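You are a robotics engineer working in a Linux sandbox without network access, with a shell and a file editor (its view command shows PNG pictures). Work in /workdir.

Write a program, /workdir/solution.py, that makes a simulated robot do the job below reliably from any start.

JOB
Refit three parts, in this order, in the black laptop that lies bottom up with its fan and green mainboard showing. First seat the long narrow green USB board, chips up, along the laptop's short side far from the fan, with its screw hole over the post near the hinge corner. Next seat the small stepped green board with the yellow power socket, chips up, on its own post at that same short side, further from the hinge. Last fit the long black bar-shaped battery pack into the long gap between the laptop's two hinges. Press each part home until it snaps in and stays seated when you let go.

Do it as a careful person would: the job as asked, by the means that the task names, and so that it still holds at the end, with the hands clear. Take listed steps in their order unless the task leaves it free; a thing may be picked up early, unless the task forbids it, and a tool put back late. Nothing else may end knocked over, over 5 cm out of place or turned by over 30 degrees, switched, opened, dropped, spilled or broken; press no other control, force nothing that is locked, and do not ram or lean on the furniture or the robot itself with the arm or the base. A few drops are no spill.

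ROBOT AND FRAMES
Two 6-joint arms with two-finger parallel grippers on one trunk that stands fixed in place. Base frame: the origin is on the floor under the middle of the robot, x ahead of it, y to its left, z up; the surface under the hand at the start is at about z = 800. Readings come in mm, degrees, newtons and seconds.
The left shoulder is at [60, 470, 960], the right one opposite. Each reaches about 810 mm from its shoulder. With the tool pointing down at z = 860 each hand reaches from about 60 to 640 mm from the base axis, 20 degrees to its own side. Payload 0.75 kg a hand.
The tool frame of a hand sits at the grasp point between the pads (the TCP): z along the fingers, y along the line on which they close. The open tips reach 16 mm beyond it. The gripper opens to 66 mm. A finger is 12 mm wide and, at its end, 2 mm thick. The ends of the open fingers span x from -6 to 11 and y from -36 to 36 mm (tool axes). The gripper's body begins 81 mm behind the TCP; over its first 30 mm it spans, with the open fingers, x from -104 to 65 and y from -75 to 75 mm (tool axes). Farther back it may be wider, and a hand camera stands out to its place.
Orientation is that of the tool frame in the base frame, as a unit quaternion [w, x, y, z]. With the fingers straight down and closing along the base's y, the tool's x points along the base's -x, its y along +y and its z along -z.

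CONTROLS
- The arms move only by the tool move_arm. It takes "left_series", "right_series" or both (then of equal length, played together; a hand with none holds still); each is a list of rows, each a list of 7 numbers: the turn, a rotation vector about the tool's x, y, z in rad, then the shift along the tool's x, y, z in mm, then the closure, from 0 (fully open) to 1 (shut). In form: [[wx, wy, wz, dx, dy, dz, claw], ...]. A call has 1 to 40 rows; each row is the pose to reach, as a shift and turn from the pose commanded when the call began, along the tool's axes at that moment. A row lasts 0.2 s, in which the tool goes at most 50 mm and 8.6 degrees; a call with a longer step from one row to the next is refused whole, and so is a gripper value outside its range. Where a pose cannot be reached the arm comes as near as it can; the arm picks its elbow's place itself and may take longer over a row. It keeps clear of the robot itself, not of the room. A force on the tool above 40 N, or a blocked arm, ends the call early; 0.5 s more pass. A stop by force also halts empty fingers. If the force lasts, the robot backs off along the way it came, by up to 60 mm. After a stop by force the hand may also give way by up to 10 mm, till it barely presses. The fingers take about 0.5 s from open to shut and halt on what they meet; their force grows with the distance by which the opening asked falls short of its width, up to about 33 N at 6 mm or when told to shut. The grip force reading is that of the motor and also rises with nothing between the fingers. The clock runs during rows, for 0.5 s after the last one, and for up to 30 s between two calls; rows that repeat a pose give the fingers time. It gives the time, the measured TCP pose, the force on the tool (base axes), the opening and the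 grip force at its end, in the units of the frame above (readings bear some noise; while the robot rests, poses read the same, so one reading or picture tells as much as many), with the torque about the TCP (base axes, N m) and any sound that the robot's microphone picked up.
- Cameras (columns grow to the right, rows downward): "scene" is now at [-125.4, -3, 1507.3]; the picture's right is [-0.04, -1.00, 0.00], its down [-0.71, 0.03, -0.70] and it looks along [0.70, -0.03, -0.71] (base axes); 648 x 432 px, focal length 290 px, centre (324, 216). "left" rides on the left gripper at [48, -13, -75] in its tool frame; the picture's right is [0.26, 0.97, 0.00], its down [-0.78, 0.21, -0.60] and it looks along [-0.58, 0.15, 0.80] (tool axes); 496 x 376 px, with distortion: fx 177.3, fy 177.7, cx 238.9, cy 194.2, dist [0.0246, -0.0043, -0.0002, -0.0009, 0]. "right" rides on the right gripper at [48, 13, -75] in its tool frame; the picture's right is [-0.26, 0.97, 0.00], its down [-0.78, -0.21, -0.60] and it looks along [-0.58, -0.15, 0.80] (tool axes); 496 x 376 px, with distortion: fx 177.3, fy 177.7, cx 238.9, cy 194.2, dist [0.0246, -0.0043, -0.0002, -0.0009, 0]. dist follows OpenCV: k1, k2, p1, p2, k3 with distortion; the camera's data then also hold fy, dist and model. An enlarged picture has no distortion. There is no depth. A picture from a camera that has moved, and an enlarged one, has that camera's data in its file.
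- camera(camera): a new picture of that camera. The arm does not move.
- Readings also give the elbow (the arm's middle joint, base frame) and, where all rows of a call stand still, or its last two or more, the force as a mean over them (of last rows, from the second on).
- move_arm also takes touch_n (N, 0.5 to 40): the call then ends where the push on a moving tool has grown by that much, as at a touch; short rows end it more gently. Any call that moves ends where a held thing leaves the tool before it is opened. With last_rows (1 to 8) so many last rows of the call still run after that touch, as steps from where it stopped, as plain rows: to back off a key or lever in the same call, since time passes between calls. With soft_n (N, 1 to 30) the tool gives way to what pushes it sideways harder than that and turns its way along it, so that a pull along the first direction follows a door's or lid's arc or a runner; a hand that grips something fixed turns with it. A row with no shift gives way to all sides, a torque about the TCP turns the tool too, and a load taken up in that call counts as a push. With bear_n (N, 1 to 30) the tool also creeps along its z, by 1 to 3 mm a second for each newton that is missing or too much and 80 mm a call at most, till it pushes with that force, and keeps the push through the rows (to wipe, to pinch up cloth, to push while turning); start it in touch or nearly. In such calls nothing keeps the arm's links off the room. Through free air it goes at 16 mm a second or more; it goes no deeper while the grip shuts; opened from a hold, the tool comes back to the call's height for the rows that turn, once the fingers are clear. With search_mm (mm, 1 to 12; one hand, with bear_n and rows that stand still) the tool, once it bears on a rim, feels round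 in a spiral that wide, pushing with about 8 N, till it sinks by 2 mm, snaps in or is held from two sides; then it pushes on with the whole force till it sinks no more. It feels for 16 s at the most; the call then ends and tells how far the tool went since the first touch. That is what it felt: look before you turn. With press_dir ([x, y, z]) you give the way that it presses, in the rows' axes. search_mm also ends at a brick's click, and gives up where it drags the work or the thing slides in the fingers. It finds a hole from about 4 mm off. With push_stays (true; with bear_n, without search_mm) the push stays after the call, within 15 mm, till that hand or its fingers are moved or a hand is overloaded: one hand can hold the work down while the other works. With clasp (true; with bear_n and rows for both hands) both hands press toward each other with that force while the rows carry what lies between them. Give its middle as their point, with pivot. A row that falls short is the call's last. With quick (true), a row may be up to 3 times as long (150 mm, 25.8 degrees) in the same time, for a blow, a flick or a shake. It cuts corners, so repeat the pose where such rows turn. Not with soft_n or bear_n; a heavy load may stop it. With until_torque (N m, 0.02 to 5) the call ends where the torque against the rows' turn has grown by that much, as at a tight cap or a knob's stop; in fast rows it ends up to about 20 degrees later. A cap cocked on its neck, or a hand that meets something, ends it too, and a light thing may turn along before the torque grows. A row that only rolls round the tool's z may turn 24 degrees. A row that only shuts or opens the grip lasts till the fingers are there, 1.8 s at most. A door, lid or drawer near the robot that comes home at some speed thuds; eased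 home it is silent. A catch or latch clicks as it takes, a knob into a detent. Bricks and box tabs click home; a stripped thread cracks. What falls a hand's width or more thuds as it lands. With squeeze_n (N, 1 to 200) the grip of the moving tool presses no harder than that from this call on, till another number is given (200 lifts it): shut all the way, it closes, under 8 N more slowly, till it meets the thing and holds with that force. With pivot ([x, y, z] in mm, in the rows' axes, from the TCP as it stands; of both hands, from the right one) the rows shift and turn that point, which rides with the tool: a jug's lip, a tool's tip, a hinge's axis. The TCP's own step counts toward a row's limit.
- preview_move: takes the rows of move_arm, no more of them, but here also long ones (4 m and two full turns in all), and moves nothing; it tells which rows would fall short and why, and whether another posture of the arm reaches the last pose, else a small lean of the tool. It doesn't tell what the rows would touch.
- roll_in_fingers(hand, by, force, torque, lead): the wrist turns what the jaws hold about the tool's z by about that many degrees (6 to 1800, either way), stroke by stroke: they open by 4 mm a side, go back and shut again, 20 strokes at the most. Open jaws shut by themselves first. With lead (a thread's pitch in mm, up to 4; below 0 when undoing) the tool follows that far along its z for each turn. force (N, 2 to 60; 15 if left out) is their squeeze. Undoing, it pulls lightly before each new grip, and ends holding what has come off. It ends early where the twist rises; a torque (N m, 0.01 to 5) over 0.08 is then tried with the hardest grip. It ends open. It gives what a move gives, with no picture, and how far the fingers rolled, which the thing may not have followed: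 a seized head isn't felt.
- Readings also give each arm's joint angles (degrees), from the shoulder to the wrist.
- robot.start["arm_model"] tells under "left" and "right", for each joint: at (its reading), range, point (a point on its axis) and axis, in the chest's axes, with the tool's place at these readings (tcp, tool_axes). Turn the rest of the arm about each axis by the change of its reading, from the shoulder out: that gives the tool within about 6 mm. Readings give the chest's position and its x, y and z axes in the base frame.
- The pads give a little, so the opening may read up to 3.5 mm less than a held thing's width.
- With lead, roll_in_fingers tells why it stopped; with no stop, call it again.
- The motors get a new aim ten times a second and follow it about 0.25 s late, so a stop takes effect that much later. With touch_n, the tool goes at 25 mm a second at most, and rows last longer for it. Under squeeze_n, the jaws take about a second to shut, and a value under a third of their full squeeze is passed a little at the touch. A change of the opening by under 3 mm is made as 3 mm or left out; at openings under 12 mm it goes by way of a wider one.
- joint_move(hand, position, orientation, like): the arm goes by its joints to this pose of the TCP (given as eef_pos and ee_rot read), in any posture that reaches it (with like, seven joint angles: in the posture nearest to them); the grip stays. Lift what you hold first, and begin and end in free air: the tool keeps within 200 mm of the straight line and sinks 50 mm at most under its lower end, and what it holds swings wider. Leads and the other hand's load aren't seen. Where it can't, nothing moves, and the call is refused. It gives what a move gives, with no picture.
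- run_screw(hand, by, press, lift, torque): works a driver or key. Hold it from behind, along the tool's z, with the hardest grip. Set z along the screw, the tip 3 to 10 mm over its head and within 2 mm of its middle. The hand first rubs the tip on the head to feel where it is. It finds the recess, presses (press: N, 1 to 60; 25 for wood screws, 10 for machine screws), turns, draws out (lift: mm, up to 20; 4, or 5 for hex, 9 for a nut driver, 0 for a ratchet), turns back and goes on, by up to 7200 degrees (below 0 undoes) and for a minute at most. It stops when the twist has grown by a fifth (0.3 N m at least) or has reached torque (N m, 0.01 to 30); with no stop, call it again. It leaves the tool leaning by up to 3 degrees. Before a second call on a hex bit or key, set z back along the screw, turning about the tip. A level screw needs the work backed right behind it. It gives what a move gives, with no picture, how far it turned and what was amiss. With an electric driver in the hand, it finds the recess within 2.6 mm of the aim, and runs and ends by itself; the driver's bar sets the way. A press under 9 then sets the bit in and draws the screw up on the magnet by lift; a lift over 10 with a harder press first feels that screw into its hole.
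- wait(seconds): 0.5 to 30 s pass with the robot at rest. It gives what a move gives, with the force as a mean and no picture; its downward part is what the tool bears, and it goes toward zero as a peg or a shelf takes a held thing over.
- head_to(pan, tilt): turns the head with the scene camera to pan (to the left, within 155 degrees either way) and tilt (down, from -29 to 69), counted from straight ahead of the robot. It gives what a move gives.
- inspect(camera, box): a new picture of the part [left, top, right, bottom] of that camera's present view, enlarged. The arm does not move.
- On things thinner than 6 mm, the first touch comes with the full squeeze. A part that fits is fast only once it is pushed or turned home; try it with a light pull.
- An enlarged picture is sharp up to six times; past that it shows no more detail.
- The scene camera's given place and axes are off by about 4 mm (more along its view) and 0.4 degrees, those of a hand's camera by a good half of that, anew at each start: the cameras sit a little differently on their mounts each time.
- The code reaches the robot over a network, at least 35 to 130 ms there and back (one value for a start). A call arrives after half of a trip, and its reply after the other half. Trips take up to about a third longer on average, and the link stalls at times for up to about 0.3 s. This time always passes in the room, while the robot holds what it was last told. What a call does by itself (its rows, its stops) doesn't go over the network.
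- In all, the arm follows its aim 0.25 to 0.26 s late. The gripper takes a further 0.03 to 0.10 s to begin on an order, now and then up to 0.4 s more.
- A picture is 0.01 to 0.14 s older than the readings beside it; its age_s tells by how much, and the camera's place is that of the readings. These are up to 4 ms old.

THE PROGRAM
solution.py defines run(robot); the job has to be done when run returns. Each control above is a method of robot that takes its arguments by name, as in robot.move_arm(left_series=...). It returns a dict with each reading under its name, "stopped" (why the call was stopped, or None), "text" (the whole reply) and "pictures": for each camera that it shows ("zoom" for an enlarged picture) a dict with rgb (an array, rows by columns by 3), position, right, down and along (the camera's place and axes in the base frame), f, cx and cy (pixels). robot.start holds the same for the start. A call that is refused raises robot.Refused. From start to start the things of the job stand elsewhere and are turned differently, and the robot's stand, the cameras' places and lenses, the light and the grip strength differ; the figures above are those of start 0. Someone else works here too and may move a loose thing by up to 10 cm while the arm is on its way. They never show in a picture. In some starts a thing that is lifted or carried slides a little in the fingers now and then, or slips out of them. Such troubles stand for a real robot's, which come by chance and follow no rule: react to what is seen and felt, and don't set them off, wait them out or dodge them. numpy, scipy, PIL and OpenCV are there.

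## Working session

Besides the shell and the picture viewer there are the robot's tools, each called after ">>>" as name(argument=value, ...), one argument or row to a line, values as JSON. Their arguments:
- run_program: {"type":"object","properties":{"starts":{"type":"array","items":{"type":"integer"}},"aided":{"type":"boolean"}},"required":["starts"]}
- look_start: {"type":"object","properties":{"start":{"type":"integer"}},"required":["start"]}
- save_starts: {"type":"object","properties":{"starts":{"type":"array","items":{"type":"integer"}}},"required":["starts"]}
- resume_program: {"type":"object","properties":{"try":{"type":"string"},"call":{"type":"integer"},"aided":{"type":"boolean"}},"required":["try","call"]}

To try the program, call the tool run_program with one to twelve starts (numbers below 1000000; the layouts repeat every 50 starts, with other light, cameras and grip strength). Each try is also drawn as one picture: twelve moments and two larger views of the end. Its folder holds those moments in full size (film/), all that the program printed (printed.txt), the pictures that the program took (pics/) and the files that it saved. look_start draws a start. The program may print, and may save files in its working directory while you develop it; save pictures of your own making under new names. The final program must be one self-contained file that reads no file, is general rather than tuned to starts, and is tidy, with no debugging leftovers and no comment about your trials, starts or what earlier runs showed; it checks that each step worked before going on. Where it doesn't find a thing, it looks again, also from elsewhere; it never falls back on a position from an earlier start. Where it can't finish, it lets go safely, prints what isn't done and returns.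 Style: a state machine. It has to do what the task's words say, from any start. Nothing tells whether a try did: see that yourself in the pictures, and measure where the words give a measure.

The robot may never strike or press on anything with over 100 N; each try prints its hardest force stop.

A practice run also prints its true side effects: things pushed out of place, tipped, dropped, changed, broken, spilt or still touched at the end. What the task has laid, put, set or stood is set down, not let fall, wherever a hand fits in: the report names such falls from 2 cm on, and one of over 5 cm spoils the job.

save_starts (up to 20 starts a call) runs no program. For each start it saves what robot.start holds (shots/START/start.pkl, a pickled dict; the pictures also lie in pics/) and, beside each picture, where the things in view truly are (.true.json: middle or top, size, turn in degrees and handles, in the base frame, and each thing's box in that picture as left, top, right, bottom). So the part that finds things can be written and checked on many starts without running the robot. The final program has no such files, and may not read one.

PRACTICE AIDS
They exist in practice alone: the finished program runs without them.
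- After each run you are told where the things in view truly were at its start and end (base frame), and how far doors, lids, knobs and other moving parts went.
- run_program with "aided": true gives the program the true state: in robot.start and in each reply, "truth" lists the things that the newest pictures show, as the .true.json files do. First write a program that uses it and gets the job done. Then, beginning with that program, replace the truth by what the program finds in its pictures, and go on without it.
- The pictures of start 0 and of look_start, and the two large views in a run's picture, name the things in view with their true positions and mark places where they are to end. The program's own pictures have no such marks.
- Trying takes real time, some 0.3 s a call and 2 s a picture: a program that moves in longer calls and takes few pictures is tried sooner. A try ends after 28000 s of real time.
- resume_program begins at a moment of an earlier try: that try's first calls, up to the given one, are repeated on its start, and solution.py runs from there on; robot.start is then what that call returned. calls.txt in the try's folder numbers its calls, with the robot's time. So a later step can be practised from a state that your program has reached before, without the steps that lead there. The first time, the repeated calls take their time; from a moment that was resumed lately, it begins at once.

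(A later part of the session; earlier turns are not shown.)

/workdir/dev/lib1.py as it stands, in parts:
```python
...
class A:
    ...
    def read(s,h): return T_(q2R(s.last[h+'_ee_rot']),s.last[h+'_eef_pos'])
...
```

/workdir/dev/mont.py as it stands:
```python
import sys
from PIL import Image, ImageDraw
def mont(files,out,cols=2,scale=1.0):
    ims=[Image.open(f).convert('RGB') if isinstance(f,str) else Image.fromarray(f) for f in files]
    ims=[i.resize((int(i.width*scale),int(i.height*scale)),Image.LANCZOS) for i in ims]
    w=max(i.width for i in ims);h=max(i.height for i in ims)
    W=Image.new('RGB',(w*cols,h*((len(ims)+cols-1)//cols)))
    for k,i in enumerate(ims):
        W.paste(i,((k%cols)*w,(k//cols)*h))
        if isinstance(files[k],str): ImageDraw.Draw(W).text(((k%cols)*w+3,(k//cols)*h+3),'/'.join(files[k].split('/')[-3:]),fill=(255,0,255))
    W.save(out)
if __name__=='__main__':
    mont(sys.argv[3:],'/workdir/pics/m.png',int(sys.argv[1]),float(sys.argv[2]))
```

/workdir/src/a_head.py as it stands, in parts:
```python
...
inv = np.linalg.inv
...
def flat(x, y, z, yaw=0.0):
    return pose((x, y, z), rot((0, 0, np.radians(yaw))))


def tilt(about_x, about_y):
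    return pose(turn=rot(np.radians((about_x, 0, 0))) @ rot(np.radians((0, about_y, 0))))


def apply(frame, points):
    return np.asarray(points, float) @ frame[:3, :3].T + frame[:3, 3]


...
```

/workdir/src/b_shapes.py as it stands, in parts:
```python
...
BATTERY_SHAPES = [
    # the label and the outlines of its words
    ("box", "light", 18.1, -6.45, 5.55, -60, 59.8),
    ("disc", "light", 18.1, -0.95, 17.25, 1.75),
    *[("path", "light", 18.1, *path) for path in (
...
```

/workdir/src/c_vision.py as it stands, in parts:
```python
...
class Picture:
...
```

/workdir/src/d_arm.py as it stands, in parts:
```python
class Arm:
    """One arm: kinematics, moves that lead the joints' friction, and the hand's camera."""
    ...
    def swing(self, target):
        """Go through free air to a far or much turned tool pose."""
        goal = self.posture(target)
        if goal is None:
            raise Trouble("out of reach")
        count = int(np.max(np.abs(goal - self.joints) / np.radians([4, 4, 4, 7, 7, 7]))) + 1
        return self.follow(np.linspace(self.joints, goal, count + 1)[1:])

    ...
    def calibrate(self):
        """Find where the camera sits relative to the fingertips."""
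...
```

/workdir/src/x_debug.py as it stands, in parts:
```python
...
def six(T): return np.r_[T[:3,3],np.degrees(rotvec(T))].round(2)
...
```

View /workdir/pics/m.png

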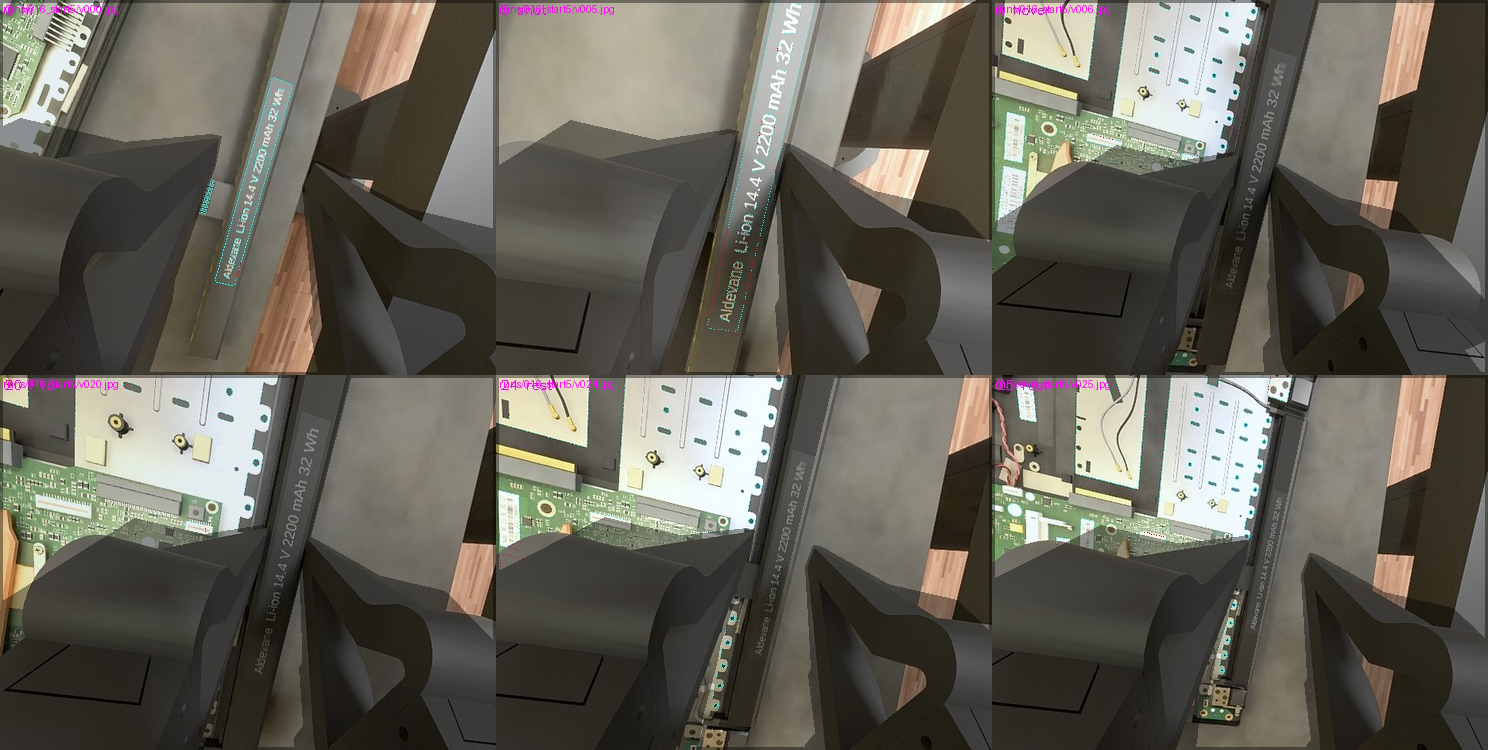

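```bash
cd /workdir && cat runs/015_start5/printed.txt | cut -c1-150
```

```text
hi 0.73 [-3.6   4.65 49.04  2.19  0.59 -1.17] 22.9
z 0.76 [-0.6  -0.96 17.53 -0.32  0.28 -0.07] 22.9
z 0.77 [-0.15 -0.51  6.42  0.21  0.    0.02] 22.9
dn 0.77 [ 0.08 -0.03  2.67 -0.04 -0.23  0.26] 22.9
dn 0.77 [-0.32 -0.12 -0.16 -0.02 -0.01  0.26] 22.8
shut 0.75 [-0.21  0.07 -0.41 -0.05 -0.26  0.46] 13.0
hover 0.63 0.91 [-3.51  4.74 33.14  1.82  0.33 -1.75] toe [-13.3 -14.5  33.8] [-5.0, -14.4, 1.8] 13.0
z15 0.67 0.94 [-0.13 -0.73 15.71  0.27 -0.33  0.15] toe [ -9.2 -20.2  16.8] [1.0, 4.1, -3.1] 13.0
z6 0.67 0.95 [-0.21 -0.46  5.29  0.05  0.34 -0.3 ] toe [ -9.5 -19.8   6.6] [-3.9, -11.9, 3.3] 13.0
dn 0.66 0.96 [-0.13 -0.44  1.51 -0.18  0.27 -0.16] toe [ -9.3 -19.8   2.9] [-5.1, -10.2, 4.5] 13.0
dn 0.67 0.96 [ 0.35  0.08  1.34 -0.02 -0.06 -0.23] toe [ -8.9 -19.2   2.6] [-4.3, -10.1, 6.7] 13.0
dn 0.67 0.96 [ 0.34  0.46  1.26  0.03 -0.2  -0.15] toe [ -8.9 -18.9   2.5] [-5.1, -10.9, 8.3] 13.0
dn 0.67 0.96 [ 0.31  0.83  1.23  0.31 -0.49 -0.38] toe [ -9.  -18.4   2.2] [-1.1, 0.5, 8.4] 13.0
dn 0.68 0.96 [ 0.23  0.64  0.82 -0.05 -1.13 -0.02] toe [ -9.  -18.7   1.8] [-3.4, -5.7, 1.7] 13.0
open 0.70 0.96 [ 0.58  0.56  1.23 -0.27 -1.82 -2.14] toe [ -8.8 -18.9   2.3] [-0.8, -4.5, -0.1] 19.0
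rest 0.68 0.94 [ 0.55  0.74  0.34 -0.18  0.09 -2.3 ] toe [ -9.3 -17.6  18.8] [0.4, 0.5, -9.0] 19.0
over 0.60 0.95 [ 0.46  0.46  0.64 -0.1   0.28 -2.07] toe [ 27.9 -10.    8. ] [-3.4, -4.1, -0.6] 0.0
   !! 67.4 ['heard: snap'] ['heard']
F5 0.59 0.96 [ 0.53  0.61  0.46 -0.01  0.37 -2.12] toe [28.  -9.4  1.4] [2.4, 6.2, 7.4] 0.0
F10 0.59 0.96 [ 0.5   0.66  0.75  0.04  0.53 -2.17] toe [28.  -9.4  1.3] [4.0, 12.3, 12.4] 0.0
F16 0.57 0.96 [ 0.49  0.64  0.91  0.16  0.59 -2.15] toe [28.  -9.4  1.3] [3.8, 10.1, 17.8] 0.0
F22 0.58 0.96 [ 0.49  0.62  0.9   0.18  0.64 -2.14] toe [28.  -9.4  1.2] [6.2, 14.0, 24.5] 0.0
end 0.69 0.94 [ 0.39  0.89  0.29 -0.17  0.17 -2.26] toe [ 26.9 -10.3  18.2] [0.4, 2.3, 0.4] 23.0
re 0.69 0.95 [ 0.31  0.85  0.45 -0.03  0.16 -2.25] toe [ -8.9 -19.5   7. ] [-1.0, -2.0, -1.1] 23.0
shut 0.66 0.96 [ 0.37  0.88  0.26  0.11 -0.02 -2.27] toe [ -9.8 -18.1   1.7] [-2.8, -5.1, 6.4] 13.8
   !! 91.4 ['heard: pop'] ['heard']
pull 0.32 0.95 [ 6.17  1.4   0.11  0.16 -0.56 -1.62] toe [ -9.6 -17.7   7. ] [0.7, 2.6, -9.6] 13.8
hi 0.61 [-1.56  5.99 50.73  0.68  0.06 -1.08] 29.6
z 0.66 [-0.46 -1.07 17.95  2.02 -1.1  -0.08] 29.6
z 0.67 [ 0.04 -0.07  6.93  0.72  0.13 -0.17] 29.6
dn 0.66 [-1.12  0.23  2.74  0.12  0.45  0.16] 29.6
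dn 0.66 [-0.76  0.06 -0.44 -0.09  0.51  0.21] 29.6
shut 0.65 [-0.46  0.21  0.25  2.31  0.85  0.4 ] 19.6
hover 0.59 0.90 [-0.01  4.24 36.93  0.06 -0.64  0.21] toe [-32.4  -9.6  37.1] [-8.4, -14.5, 1.7] 19.6
z15 0.66 0.88 [-0.22 -1.48 16.61  0.77 -0.39 -0.14] toe [-32.7 -15.   16. ] [-5.8, -9.1, -2.4] 19.4
z6 0.61 0.86 [-0.39 -0.5   5.91  0.12  0.09  0.17] toe [-32.7 -14.3   5.8] [-9.3, -13.1, 3.8] 19.4
dn 0.63 0.87 [-0.23  0.78  4.03  0.87  0.14  0.3 ] toe [-32.5 -13.1   3.7] [-8.1, -8.2, 7.1] 19.4
dn 0.60 0.87 [0.14 0.71 2.13 0.85 0.18 0.09] toe [-32.2 -13.1   2. ] [-9.1, -13.9, 5.3] 19.5
dn 0.60 0.88 [0.39 0.88 1.7  0.79 0.04 0.32] toe [-31.9 -13.1   1.5] [-8.9, -11.4, 7.4] 19.5
dn 0.60 0.88 [ 0.53  0.98  1.71  0.96 -0.07  0.4 ] toe [-31.8 -13.    1.5] [-9.6, -11.7, 9.0] 19.4
dn 0.61 0.88 [ 0.63  1.07  1.67  1.15 -0.17  0.39] toe [-31.7 -13.    1.4] [-9.8, -11.5, 8.7] 19.4
dn 0.60 0.89 [ 0.63  1.03  1.64  0.93 -0.34  0.34] toe [-31.7 -13.    1.4] [-11.3, -16.2, 7.9] 19.4
dn 0.60 0.89 [ 0.67  1.07  1.57  1.04 -0.27  0.3 ] toe [-31.7 -12.9   1.3] [-13.0, -17.5, 8.8] 19.4
dn 0.58 0.91 [ 0.7   1.04  1.5   0.44 -0.45  0.52] toe [-31.6 -13.1   1.2] [-10.8, -16.2, 7.7] 19.4
open 0.63 0.85 [ 0.98 -2.44  2.03  0.54 -1.35 -7.44] toe [-32.4 -13.3   1.2] [-3.9, -6.8, -0.4] 25.5
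rest 0.63 0.84 [-0.63  1.77  2.12  0.48 -2.02  5.14] toe [-30.8 -11.   18. ] [2.6, 4.3, -8.3] 25.5
over 0.48 0.93 [-0.76  1.78  2.53  0.52 -2.13  5.19] toe [-23.9 -11.1  12.7] [-2.2, -2.6, -2.0] 0.0
   !! 150.6 ['heard: snap'] ['heard']
F5 0.34 0.93 [-0.52 -0.13  2.26  0.64 -1.87 -0.45] toe [-23.7 -10.7   5.9] [-4.6, -3.5, 14.4] 0.0
F10 0.35 0.93 [-0.48 -0.13  2.14  0.66 -1.68 -0.55] toe [-23.6 -10.7   5.8] [-3.5, -4.7, 20.3] 0.0
F16 0.33 0.93 [-0.47 -0.11  2.11  0.61 -1.55 -0.38] toe [-23.6 -10.6   5.7] [1.2, 7.3, 26.2] 0.0
F22 0.31 0.93 [-0.43 -0.23  2.09  0.63 -1.46 -0.92] toe [-23.6 -10.7   5.6] [1.6, 5.8, 34.1] 0.0
end 0.60 0.84 [-0.07  0.25  0.97  0.39 -1.24  0.86] toe [-22.2 -10.6  23.1] [-2.9, -4.8, -0.5] 30.0
re 0.57 0.84 [-0.11  0.26  0.38  0.11 -0.43  0.89] toe [-32.6 -14.4   5.8] [3.5, 6.7, -0.5] 30.0
shut 0.58 0.86 [-0.17  0.19  0.44 -0.03 -0.07  0.88] toe [-30.5 -14.9   0.3] [-2.4, -0.9, 7.6] 23.0
pull 0.58 0.85 [-0.18  0.22  0.36 -0.21  0.08  0.87] toe [-30.7 -14.3   1.1] [10.3, 16.5, -11.8] 21.8
```

```bash
cd /workdir && python3 dev/mont.py 3 1 runs/015_start5/v0{04,11,16,30,39,42}.jpg
```

```text
(no output)
```

View /workdir/pics/m.png

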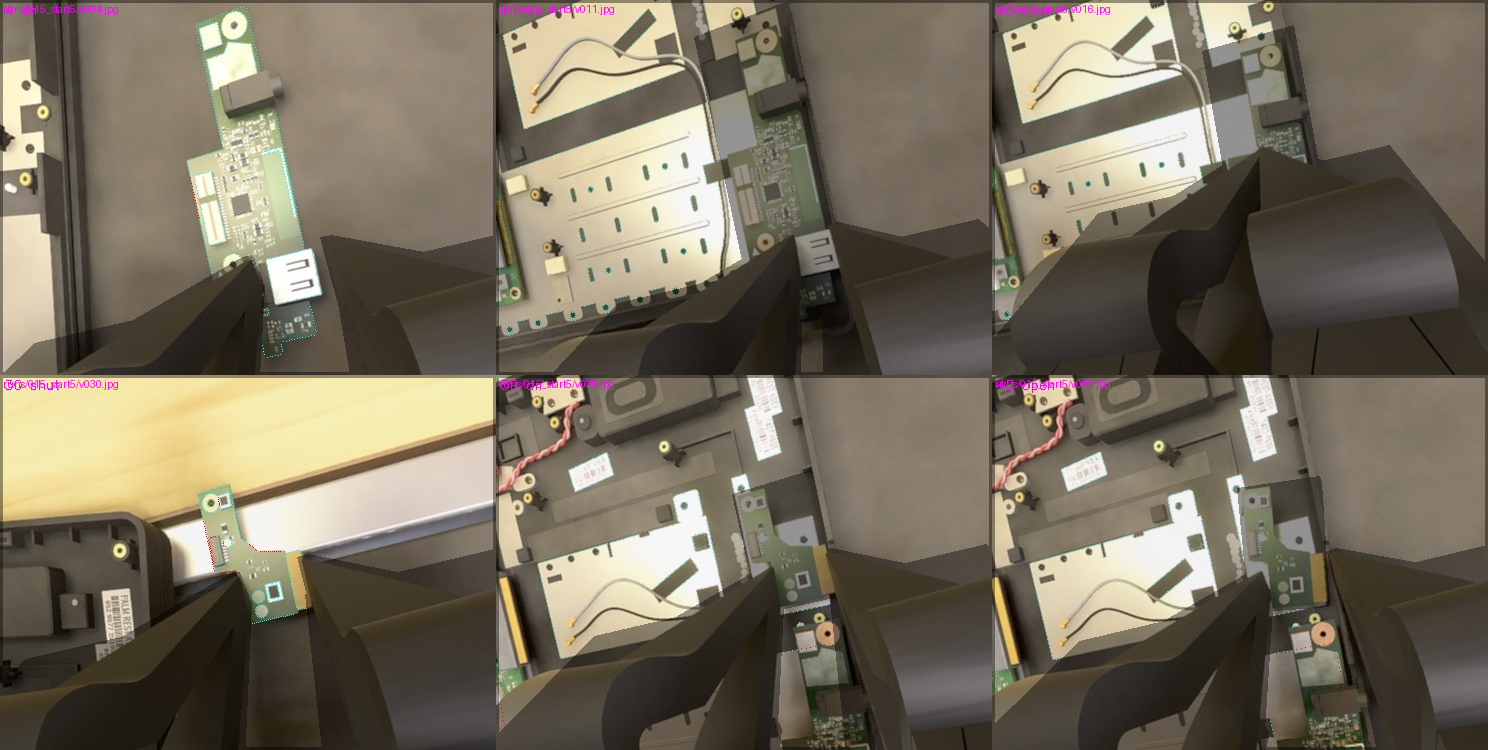

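```bash
cd /workdir && python3 - <<'E'
s=open('src/b_shapes.py').read()
s=s.replace('''    # the label and the outlines of its words
    ("box", "light", 18.1, -6.45, 5.55, -60, 59.8),
''','''    # the outlines of the words on the label
''')
open('src/b_shapes.py','w').write(s)
E
cat > src/exp4.py <<'E'

def run(robot):
    L,R=Arm(robot,'left'),Arm(robot,'right')
    T={t['name']:t for t in robot.start['truth']}
    for A,y in ((L,380),(R,-330)):
        A.swing(flat(430,y,1040,180)@tilt(180,0)@tilt(0,-55)); e=A.eye; f=A.calibrate(); print(A.side,'%.2f'%f.share,six(inv(e)@A.eye))
    robot.head_to(pan=0,tilt=50)
    lens=robot.camera(camera='scene')['pictures']['scene']; cam=Picture(lens).camera
    out={'full':lens}
    def look(tag,point,zoom):
        rows, columns = lens["rgb"].shape[:2]
        x, y, z = apply(inv(cam), point)
        half = np.array([columns, rows]) / zoom / 2
        middle = np.array([x, y]) / max(z, 1) * lens["f"] + (lens["cx"], lens["cy"])
        middle = np.clip(middle, half, (columns, rows) - half)
        box = [int(v) for v in (*(middle - half), *(middle + half))]
        r=robot.inspect(camera='scene', box=box)
        out[tag]=r["pictures"]["zoom"]
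        for t in r['truth']: T[t['name']]=t
    look('over',(480,30,800),2); look('l',(450,170,800),3); look('r',(480,-170,800),3)
    for n,z in (('opened laptop',4.5),('usb board',6),('power jack board',6),('laptop battery pack',6)):
        look(n,T[n]['centre'],z)
    out['truth']=T
    pickle.dump(out,open('scene.pkl','wb'))
E
./mk src/exp4.py
```

```text
(no output)
```

>>> run_program(
  starts=[0,1,2,3,4,6,7,8,9,10,11,12],
  aided=true,
)

```text
start 0: the program ran to its end; ended at 9 s after 13 calls; force stops 0; side effects: none; picture: runs/017_start0/film.png
truly, at the start (base frame, mm): opened laptop middle [495.0, 77.0, 814.0], turned -91.0 degrees; usb board middle [460.0, -199.0, 803.0], turned -90.0 degrees; laptop battery pack middle [333.0, 100.0, 809.0], turned -90.0 degrees; power jack board middle [578.0, -192.0, 803.0], turned -90.0 degrees; cooling fan middle [464.0, 189.0, 814.0], turned to -0.0 degrees (shut 0.0, open 360.0); laptop lid middle [504.0, 77.0, 803.0], turned to -0.0 degrees (shut 0.0, open 135.0); wireless card middle [662.0, -348.0, 801.0], turned -78.0 degrees; clock battery middle [550.0, 240.0, 819.0], turned -91.0 degrees
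truly, at the end (base frame, mm): opened laptop middle [495.0, 77.0, 814.0], turned -91.0 degrees; usb board middle [460.0, -199.0, 803.0], turned -90.0 degrees; clock battery middle [550.0, 240.0, 819.0], turned -91.0 degrees; cooling fan middle [464.0, 189.0, 814.0], turned to -0.0 degrees (shut 0.0, open 360.0); power jack board middle [578.0, -192.0, 803.0], turned -90.0 degrees; wireless card middle [662.0, -348.0, 801.0], turned -78.0 degrees; nylon spudger middle [607.0, 619.0, 802.0], turned -89.0 degrees; laptop battery pack middle [333.0, 100.0, 809.0], turned -90.0 degrees; grey aerial lead middle [498.0, -25.0, 811.0]; black aerial lead middle [493.0, -22.0, 811.0]; laptop lid middle [504.0, 77.0, 803.0], turned to -0.0 degrees (shut 0.0, open 135.0); dust brush middle [635.0, 625.0, 808.0], turned -86.0 degrees; red tester screwdriver middle [800.0, -438.0, 811.0], turned -123.0 degrees
truly, parts that move: cooling fan turns from 0 (shut) to 360 (open) degrees: -0 at the start, -0 to -0 on the way, -0 at the end; laptop lid turns from 0 (shut) to 135 (open) degrees: -0 at the start, -0 to -0 on the way, -0 at the end
left 0.98 [-2.05  0.71 -3.06 -0.    0.   -0.06]
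right 0.98 [-0.83  0.33 -3.99  0.01 -0.02  0.11]

start 1: the program ran to its end; ended at 10 s after 13 calls; force stops 0; side effects: none; picture: runs/017_start1/film.png
truly, at the start (base frame, mm): opened laptop middle [470.0, 110.0, 814.0], turned -87.0 degrees; cooling fan middle [431.0, 219.0, 814.0], turned to -0.0 degrees (shut 0.0, open 360.0); usb board middle [410.0, -99.0, 803.0], turned -90.0 degrees; laptop battery pack middle [283.0, 200.0, 809.0], turned -90.0 degrees; laptop lid middle [479.0, 110.0, 803.0], turned to -0.0 degrees (shut 0.0, open 135.0); clock battery middle [513.0, 276.0, 819.0], turned -87.0 degrees; black aerial lead middle [475.0, 11.0, 811.0]; grey aerial lead middle [481.0, 9.0, 811.0]; power jack board middle [528.0, -92.0, 803.0], turned -90.0 degrees; wireless card middle [612.0, -248.0, 801.0], turned -78.0 degrees
truly, at the end (base frame, mm): opened laptop middle [470.0, 110.0, 814.0], turned -87.0 degrees; clock battery middle [513.0, 276.0, 819.0], turned -87.0 degrees; cooling fan middle [431.0, 219.0, 814.0], turned to -0.0 degrees (shut 0.0, open 360.0); wireless card middle [612.0, -248.0, 801.0], turned -78.0 degrees; usb board middle [410.0, -99.0, 803.0], turned -90.0 degrees; laptop battery pack middle [283.0, 200.0, 809.0], turned -90.0 degrees; power jack board middle [528.0, -92.0, 803.0], turned -90.0 degrees; laptop lid middle [479.0, 110.0, 803.0], turned to -0.0 degrees (shut 0.0, open 135.0); red tester screwdriver middle [750.0, -338.0, 811.0], turned -123.0 degrees; grey aerial lead middle [481.0, 9.0, 811.0]; black aerial lead middle [475.0, 11.0, 811.0]; nylon spudger middle [557.0, 719.0, 802.0], turned -89.0 degrees; bottom cover middle [794.0, 531.0, 843.0], turned -165.0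 degrees; old laptop middle [781.0, 579.0, 823.0], turned -85.0 degrees; dust brush middle [585.0, 725.0, 808.0], turned -86.0 degrees
truly, parts that move: cooling fan turns from 0 (shut) to 360 (open) degrees: -0 at the start, -0 to -0 on the way, -0 at the end; laptop lid turns from 0 (shut) to 135 (open) degrees: -0 at the start, -0 to -0 on the way, -0 at the end
left 0.97 [-1.3  -0.94 -0.58  0.02  0.01 -0.1 ]
right 0.98 [ 1.48  0.32  6.28  0.03 -0.03  0.2 ]

start 2: the program ran to its end; ended at 9 s after 13 calls; force stops 0; side effects: none; picture: runs/017_start2/film.png
truly, at the start (base frame, mm): opened laptop middle [523.0, 130.0, 814.0], turned -93.0 degrees; laptop battery pack middle [333.0, 150.0, 809.0], turned -90.0 degrees; cooling fan middle [496.0, 243.0, 814.0], turned to -0.0 degrees (shut 0.0, open 360.0); usb board middle [460.0, -149.0, 803.0], turned -90.0 degrees; laptop lid middle [531.0, 130.0, 803.0], turned to -0.0 degrees (shut 0.0, open 135.0); clock battery middle [584.0, 291.0, 819.0], turned -93.0 degrees; power jack board middle [579.0, -142.0, 803.0], turned -90.0 degrees; wireless card middle [662.0, -298.0, 801.0], turned -78.0 degrees
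truly, at the end (base frame, mm): opened laptop middle [523.0, 130.0, 814.0], turned -93.0 degrees; cooling fan middle [496.0, 243.0, 814.0], turned to -0.0 degrees (shut 0.0, open 360.0); clock battery middle [584.0, 291.0, 819.0], turned -93.0 degrees; usb board middle [460.0, -149.0, 803.0], turned -90.0 degrees; power jack board middle [579.0, -142.0, 803.0], turned -90.0 degrees; wireless card middle [662.0, -298.0, 801.0], turned -78.0 degrees; laptop battery pack middle [333.0, 150.0, 809.0], turned -90.0 degrees; laptop lid middle [531.0, 130.0, 803.0], turned to -0.0 degrees (shut 0.0, open 135.0); nylon spudger middle [607.0, 670.0, 802.0], turned -89.0 degrees; dust brush middle [635.0, 675.0, 808.0], turned -86.0 degrees; red tester screwdriver middle [801.0, -388.0, 811.0], turned -123.0 degrees
truly, parts that move: cooling fan turns from 0 (shut) to 360 (open) degrees: -0 at the start, -0 to -0 on the way, -0 at the end; laptop lid turns from 0 (shut) to 135 (open) degrees: -0 at the start, -0 to -0 on the way, -0 at the end
left 0.97 [-2.7   0.25 -4.98  0.03  0.02 -0.2 ]
right 0.97 [-1.73  1.88  4.42  0.   -0.04  0.07]

start 3: the program ran to its end; ended at 10 s after 13 calls; force stops 0; side effects: none; picture: runs/017_start3/film.png
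truly, at the start (base frame, mm): opened laptop middle [534.0, 197.0, 814.0], turned -93.0 degrees; laptop battery pack middle [333.0, 200.0, 809.0], turned -90.0 degrees; usb board middle [460.0, -99.0, 803.0], turned -90.0 degrees; black aerial lead middle [529.0, 98.0, 811.0]; grey aerial lead middle [535.0, 95.0, 811.0]; cooling fan middle [506.0, 310.0, 814.0], turned to -0.0 degrees (shut 0.0, open 360.0); laptop lid middle [543.0, 197.0, 803.0], turned to -0.0 degrees (shut 0.0, open 135.0); power jack board middle [578.0, -92.0, 803.0], turned -90.0 degrees; clock battery middle [593.0, 358.0, 819.0], turned -93.0 degrees
truly, at the end (base frame, mm): opened laptop middle [534.0, 197.0, 814.0], turned -93.0 degrees; cooling fan middle [506.0, 310.0, 814.0], turned to -0.0 degrees (shut 0.0, open 360.0); clock battery middle [593.0, 358.0, 819.0], turned -93.0 degrees; laptop battery pack middle [333.0, 200.0, 809.0], turned -90.0 degrees; laptop lid middle [543.0, 197.0, 803.0], turned to -0.0 degrees (shut 0.0, open 135.0); usb board middle [460.0, -99.0, 803.0], turned -90.0 degrees; wireless card middle [662.0, -248.0, 801.0], turned -78.0 degrees; power jack board middle [578.0, -92.0, 803.0], turned -90.0 degrees; black aerial lead middle [529.0, 98.0, 811.0]; grey aerial lead middle [535.0, 95.0, 811.0]; red tester screwdriver middle [800.0, -338.0, 811.0], turned -123.0 degrees
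truly, parts that move: cooling fan turns from 0 (shut) to 360 (open) degrees: -0 at the start, -0 to -0 on the way, -0 at the end; laptop lid turns from 0 (shut) to 135 (open) degrees: -0 at the start, -0 to -0 on the way, -0 at the end
left 0.98 [-0.45 -1.48  3.96  0.01 -0.   -0.08]
right 0.97 [ 2.48  0.28  3.71 -0.01 -0.01  0.02]

start 4: the program ran to its end; ended at 9 s after 13 calls; force stops 0; side effects: none; picture: runs/017_start4/film.png
truly, at the start (base frame, mm): opened laptop middle [599.0, 88.0, 814.0], turned -78.0 degrees; usb board middle [510.0, -149.0, 803.0], turned -90.0 degrees; nylon spudger middle [657.0, 669.0, 802.0], turned -89.0 degrees; laptop battery pack middle [383.0, 150.0, 809.0], turned -90.0 degrees; dust brush middle [685.0, 675.0, 808.0], turned -86.0 degrees; left top drawer middle [520.0, 651.0, 635.0], slid to 0.0 (shut 0.0, open 360.0); power jack board middle [628.0, -142.0, 803.0], turned -90.0 degrees
truly, at the end (base frame, mm): opened laptop middle [599.0, 88.0, 814.0], turned -78.0 degrees; usb board middle [510.0, -149.0, 803.0], turned -90.0 degrees; cooling fan middle [543.0, 190.0, 814.0], turned to -0.0 degrees (shut 0.0, open 360.0); laptop battery pack middle [383.0, 150.0, 809.0], turned -90.0 degrees; power jack board middle [628.0, -142.0, 803.0], turned -90.0 degrees; wireless card middle [712.0, -298.0, 801.0], turned -78.0 degrees; laptop lid middle [607.0, 90.0, 803.0], turned to -0.0 degrees (shut 0.0, open 135.0); nylon spudger middle [657.0, 669.0, 802.0], turned -89.0 degrees
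truly, parts that move: left top drawer slides from 0 (shut) to 360 (open) mm: 0 at the start, 0 to 0 on the way, 0 at the end; cooling fan turns from 0 (shut) to 360 (open) degrees: -0 at the start, -0 to -0 on the way, -0 at the end; laptop lid turns from 0 (shut) to 135 (open) degrees: -0 at the start, -0 to -0 on the way, -0 at the end
left 0.96 [ 0.02  0.09  0.86  0.01  0.01 -0.07]
right 0.98 [-0.3  -0.3   1.86  0.01 -0.02  0.1 ]

start 6: the program ran to its end; ended at 9 s after 13 calls; force stops 0; side effects: none; picture: runs/017_start6/film.png
truly, at the start (base frame, mm): opened laptop middle [518.0, 128.0, 814.0], turned -78.0 degrees; laptop battery pack middle [333.0, 200.0, 809.0], turned -90.0 degrees; cooling fan middle [463.0, 230.0, 814.0], turned to -0.0 degrees (shut 0.0, open 360.0); laptop lid middle [526.0, 130.0, 803.0], turned to -0.0 degrees (shut 0.0, open 135.0); usb board middle [460.0, -99.0, 803.0], turned -90.0 degrees; clock battery middle [535.0, 299.0, 819.0], turned -78.0 degrees; power jack board middle [578.0, -92.0, 803.0], turned -90.0 degrees
truly, at the end (base frame, mm): opened laptop middle [518.0, 128.0, 814.0], turned -78.0 degrees; clock battery middle [535.0, 299.0, 819.0], turned -78.0 degrees; cooling fan middle [463.0, 230.0, 814.0], turned to -0.0 degrees (shut 0.0, open 360.0); laptop battery pack middle [333.0, 200.0, 809.0], turned -90.0 degrees; usb board middle [460.0, -99.0, 803.0], turned -90.0 degrees; wireless card middle [662.0, -248.0, 801.0], turned -78.0 degrees; laptop lid middle [526.0, 130.0, 803.0], turned to -0.0 degrees (shut 0.0, open 135.0); power jack board middle [578.0, -92.0, 803.0], turned -90.0 degrees; red tester screwdriver middle [800.0, -338.0, 811.0], turned -123.0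 degrees
truly, parts that move: cooling fan turns from 0 (shut) to 360 (open) degrees: -0 at the start, -0 to -0 on the way, -0 at the end; laptop lid turns from 0 (shut) to 135 (open) degrees: -0 at the start, -0 to -0 on the way, -0 at the end
left 0.98 [-1.13 -2.25 -1.87  0.03  0.01 -0.18]
right 0.96 [-0.08 -1.22  3.97  0.02 -0.02  0.17]

start 7: the program ran to its end; ended at 9 s after 13 calls; force stops 0; side effects: none; picture: runs/017_start7/film.png
truly, at the start (base frame, mm): opened laptop middle [513.0, 98.0, 814.0], turned -93.0 degrees; laptop battery pack middle [333.0, 150.0, 809.0], turned -90.0 degrees; usb board middle [460.0, -149.0, 803.0], turned -90.0 degrees; cooling fan middle [486.0, 211.0, 814.0], turned to -0.0 degrees (shut 0.0, open 360.0); laptop lid middle [522.0, 97.0, 803.0], turned to -0.0 degrees (shut 0.0, open 135.0); clock battery middle [574.0, 259.0, 819.0], turned -93.0 degrees; power jack board middle [578.0, -142.0, 803.0], turned -90.0 degrees
truly, at the end (base frame, mm): opened laptop middle [513.0, 98.0, 814.0], turned -93.0 degrees; cooling fan middle [486.0, 211.0, 814.0], turned to -0.0 degrees (shut 0.0, open 360.0); clock battery middle [574.0, 259.0, 819.0], turned -93.0 degrees; usb board middle [460.0, -149.0, 803.0], turned -90.0 degrees; power jack board middle [578.0, -142.0, 803.0], turned -90.0 degrees; wireless card middle [662.0, -298.0, 801.0], turned -78.0 degrees; laptop battery pack middle [333.0, 150.0, 809.0], turned -90.0 degrees; laptop lid middle [522.0, 97.0, 803.0], turned to -0.0 degrees (shut 0.0, open 135.0); dust brush middle [635.0, 675.0, 808.0], turned -86.0 degrees; red tester screwdriver middle [800.0, -388.0, 811.0], turned -123.0 degrees
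truly, parts that move: cooling fan turns from 0 (shut) to 360 (open) degrees: -0 at the start, -0 to -0 on the way, -0 at the end; laptop lid turns from 0 (shut) to 135 (open) degrees: -0 at the start, -0 to -0 on the way, -0 at the end
left 0.98 [ 1.74  2.1  -3.62 -0.    0.02  0.  ]
right 0.97 [ 0.38  2.34  3.91  0.01 -0.03  0.13]

start 8: the program ran to its end; ended at 10 s after 13 calls; force stops 0; side effects: none; picture: runs/017_start8/film.png
truly, at the start (base frame, mm): opened laptop middle [574.0, 79.0, 814.0], turned -80.0 degrees; usb board middle [510.0, -199.0, 803.0], turned -90.0 degrees; laptop battery pack middle [383.0, 100.0, 809.0], turned -90.0 degrees; nylon spudger middle [657.0, 619.0, 802.0], turned -89.0 degrees; dust brush middle [685.0, 625.0, 808.0], turned -86.0 degrees; left top drawer middle [520.0, 601.0, 635.0], slid to 0.0 (shut 0.0, open 360.0); power jack board middle [628.0, -192.0, 803.0], turned -90.0 degrees; microfibre cloth middle [699.0, 822.0, 803.0], its own corners [[621.0, 898.0, 803.0], [624.0, 750.0, 803.0], [772.0, 749.0, 803.0], [769.0, 897.0, 803.0]], 100% lying open; laptop lid middle [582.0, 80.0, 803.0], turned to -0.0 degrees (shut 0.0, open 135.0)
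truly, at the end (base frame, mm): opened laptop middle [574.0, 79.0, 814.0], turned -80.0 degrees; usb board middle [510.0, -199.0, 803.0], turned -90.0 degrees; clock battery middle [597.0, 249.0, 819.0], turned -80.0 degrees; cooling fan middle [523.0, 183.0, 814.0], turned to -0.0 degrees (shut 0.0, open 360.0); power jack board middle [628.0, -192.0, 803.0], turned -90.0 degrees; laptop battery pack middle [383.0, 100.0, 809.0], turned -90.0 degrees; wireless card middle [712.0, -348.0, 801.0], turned -78.0 degrees; nylon spudger middle [657.0, 619.0, 802.0], turned -89.0 degrees; laptop lid middle [582.0, 80.0, 803.0], turned to -0.0 degrees (shut 0.0, open 135.0); dust brush middle [685.0, 625.0, 808.0], turned -86.0 degrees
truly, parts that move: left top drawer slides from 0 (shut) to 360 (open) mm: 0 at the start, 0 to 0 on the way, 0 at the end; laptop lid turns from 0 (shut) to 135 (open) degrees: -0 at the start, -0 to -0 on the way, -0 at the end; cooling fan turns from 0 (shut) to 360 (open) degrees: -0 at the start, -0 to -0 on the way, -0 at the end
left 0.96 [ 0.56  3.03  2.15 -0.02  0.01  0.  ]
right 0.96 [ 0.51  0.25 -0.33  0.02 -0.01  0.1 ]

start 9: the program ran to its end; ended at 10 s after 13 calls; force stops 0; side effects: none; picture: runs/017_start9/film.png
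truly, at the start (base frame, mm): opened laptop middle [569.0, 102.0, 814.0], turned -100.0 degrees; usb board middle [510.0, -149.0, 803.0], turned -90.0 degrees; laptop battery pack middle [383.0, 150.0, 809.0], turned -90.0 degrees; power jack board middle [628.0, -142.0, 803.0], turned -90.0 degrees; cooling fan middle [556.0, 217.0, 814.0], turned to -0.0 degrees (shut 0.0, open 360.0); laptop lid middle [577.0, 100.0, 803.0], turned to -0.0 degrees (shut 0.0, open 135.0)
truly, at the end (base frame, mm): opened laptop middle [569.0, 102.0, 814.0], turned -100.0 degrees; cooling fan middle [556.0, 217.0, 814.0], turned to -0.0 degrees (shut 0.0, open 360.0); usb board middle [510.0, -149.0, 803.0], turned -90.0 degrees; laptop battery pack middle [383.0, 150.0, 809.0], turned -90.0 degrees; clock battery middle [648.0, 255.0, 819.0], turned -100.0 degrees; power jack board middle [628.0, -142.0, 803.0], turned -90.0 degrees; wireless card middle [712.0, -298.0, 801.0], turned -78.0 degrees; laptop lid middle [577.0, 100.0, 803.0], turned to -0.0 degrees (shut 0.0, open 135.0); grey aerial lead middle [557.0, 1.0, 811.0]; black aerial lead middle [552.0, 4.0, 811.0]
truly, parts that move: cooling fan turns from 0 (shut) to 360 (open) degrees: -0 at the start, -0 to -0 on the way, -0 at the end; laptop lid turns from 0 (shut) to 135 (open) degrees: -0 at the start, -0 to -0 on the way, -0 at the end
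left 0.95 [-1.52  0.8   1.82  0.01 -0.   -0.01]
right 0.98 [ 0.45  0.63  3.22  0.02 -0.01  0.08]

start 10: the program ran to its end; ended at 9 s after 13 calls; force stops 0; side effects: none; picture: runs/017_start10/film.png
truly, at the start (base frame, mm): opened laptop middle [520.0, 130.0, 814.0], turned -75.0 degrees; laptop battery pack middle [333.0, 200.0, 809.0], turned -90.0 degrees; cooling fan middle [459.0, 229.0, 814.0], turned to -0.0 degrees (shut 0.0, open 360.0); clock battery middle [528.0, 302.0, 819.0], turned -75.0 degrees; laptop lid middle [528.0, 132.0, 803.0], turned to -0.0 degrees (shut 0.0, open 135.0); usb board middle [460.0, -99.0, 803.0], turned -90.0 degrees; power jack board middle [579.0, -92.0, 803.0], turned -90.0 degrees
truly, at the end (base frame, mm): opened laptop middle [520.0, 130.0, 814.0], turned -75.0 degrees; clock battery middle [528.0, 302.0, 819.0], turned -75.0 degrees; cooling fan middle [459.0, 229.0, 814.0], turned to -0.0 degrees (shut 0.0, open 360.0); laptop battery pack middle [333.0, 200.0, 809.0], turned -90.0 degrees; usb board middle [460.0, -99.0, 803.0], turned -90.0 degrees; wireless card middle [662.0, -248.0, 801.0], turned -78.0 degrees; laptop lid middle [528.0, 132.0, 803.0], turned to -0.0 degrees (shut 0.0, open 135.0); power jack board middle [579.0, -92.0, 803.0], turned -90.0 degrees; red tester screwdriver middle [801.0, -338.0, 811.0], turned -123.0 degrees
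truly, parts that move: cooling fan turns from 0 (shut) to 360 (open) degrees: -0 at the start, -0 to -0 on the way, -0 at the end; laptop lid turns from 0 (shut) to 135 (open) degrees: -0 at the start, -0 to -0 on the way, -0 at the end
left 0.98 [-2.9   2.32  0.23  0.02  0.03 -0.2 ]
right 0.97 [ 0.95 -0.14 -4.02  0.    0.01 -0.01]

start 11: the program ran to its end; ended at 10 s after 13 calls; force stops 0; side effects: none; picture: runs/017_start11/film.png
truly, at the start (base frame, mm): opened laptop middle [606.0, 41.0, 814.0], turned -70.0 degrees; usb board middle [510.0, -199.0, 803.0], turned -90.0 degrees; laptop battery pack middle [383.0, 100.0, 809.0], turned -90.0 degrees; power jack board middle [629.0, -192.0, 803.0], turned -90.0 degrees; cooling fan middle [537.0, 135.0, 814.0], turned to -0.0 degrees (shut 0.0, open 360.0); black aerial lead middle [639.0, -52.0, 811.0]; grey aerial lead middle [646.0, -52.0, 811.0]; laptop lid middle [614.0, 44.0, 803.0], turned to -0.0 degrees (shut 0.0, open 135.0); clock battery middle [599.0, 213.0, 819.0], turned -70.0 degrees; wireless card middle [712.0, -348.0, 801.0], turned -78.0 degrees
truly, at the end (base frame, mm): opened laptop middle [606.0, 41.0, 814.0], turned -70.0 degrees; usb board middle [510.0, -199.0, 803.0], turned -90.0 degrees; clock battery middle [599.0, 213.0, 819.0], turned -70.0 degrees; power jack board middle [629.0, -192.0, 803.0], turned -90.0 degrees; cooling fan middle [537.0, 135.0, 814.0], turned to -0.0 degrees (shut 0.0, open 360.0); laptop battery pack middle [383.0, 100.0, 809.0], turned -90.0 degrees; wireless card middle [712.0, -348.0, 801.0], turned -78.0 degrees; nylon spudger middle [657.0, 620.0, 802.0], turned -89.0 degrees; black aerial lead middle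 [639.0, -52.0, 811.0]; grey aerial lead middle [646.0, -52.0, 811.0]; dust brush middle [685.0, 625.0, 808.0], turned -86.0 degrees
truly, parts that move: cooling fan turns from 0 (shut) to 360 (open) degrees: -0 at the start, -0 to -0 on the way, -0 at the end; laptop lid turns from 0 (shut) to 135 (open) degrees: -0 at the start, -0 to -0 on the way, -0 at the end
left 0.97 [ 1.11  3.2   1.66  0.02  0.02 -0.18]
right 0.97 [ 0.09  0.96 -0.23  0.02 -0.01  0.11]

start 12: the program ran to its end; ended at 11 s after 13 calls; force stops 0; side effects: none; picture: runs/017_start12/film.png
truly, at the start (base frame, mm): opened laptop middle [578.0, 112.0, 814.0], turned -82.0 degrees; laptop battery pack middle [383.0, 150.0, 809.0], turned -90.0 degrees; usb board middle [510.0, -149.0, 803.0], turned -90.0 degrees; cooling fan middle [530.0, 218.0, 814.0], turned to -0.0 degrees (shut 0.0, open 360.0); laptop lid middle [586.0, 113.0, 803.0], turned to -0.0 degrees (shut 0.0, open 135.0); clock battery middle [607.0, 281.0, 819.0], turned -82.0 degrees; grey aerial lead middle [597.0, 12.0, 811.0]; power jack board middle [628.0, -142.0, 803.0], turned -90.0 degrees
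truly, at the end (base frame, mm): opened laptop middle [578.0, 112.0, 814.0], turned -82.0 degrees; cooling fan middle [530.0, 218.0, 814.0], turned to -0.0 degrees (shut 0.0, open 360.0); clock battery middle [607.0, 281.0, 819.0], turned -82.0 degrees; usb board middle [510.0, -149.0, 803.0], turned -90.0 degrees; laptop battery pack middle [383.0, 150.0, 809.0], turned -90.0 degrees; power jack board middle [628.0, -142.0, 803.0], turned -90.0 degrees; wireless card middle [712.0, -298.0, 801.0], turned -78.0 degrees; laptop lid middle [586.0, 113.0, 803.0], turned to -0.0 degrees (shut 0.0, open 135.0)
truly, parts that move: cooling fan turns from 0 (shut) to 360 (open) degrees: -0 at the start, -0 to -0 on the way, -0 at the end; laptop lid turns from 0 (shut) to 135 (open) degrees: -0 at the start, -0 to -0 on the way, -0 at the end
left 0.96 [ 0.66  0.44  1.22 -0.01  0.    0.04]
right 0.98 [ 0.97  1.95  1.98  0.02 -0.03  0.21]
```

```bash
cd /workdir; python3 - <<'E'
import pickle,sys
sys.path.insert(0,'dev')
from mont import mont
ims=[]
for s in (3,11):
    d=pickle.load(open(f'runs/017_start{s}/scene.pkl','rb'))
    ims+=[d[k]['rgb'] for k in ('over','r','power jack board')]
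    print(d['over']['f'],d['over']['rgb'].shape)
mont(ims,'pics/m.png',3,.8)
E
```

```text
582.5 (432, 648, 3)
537.6 (432, 648, 3)
```

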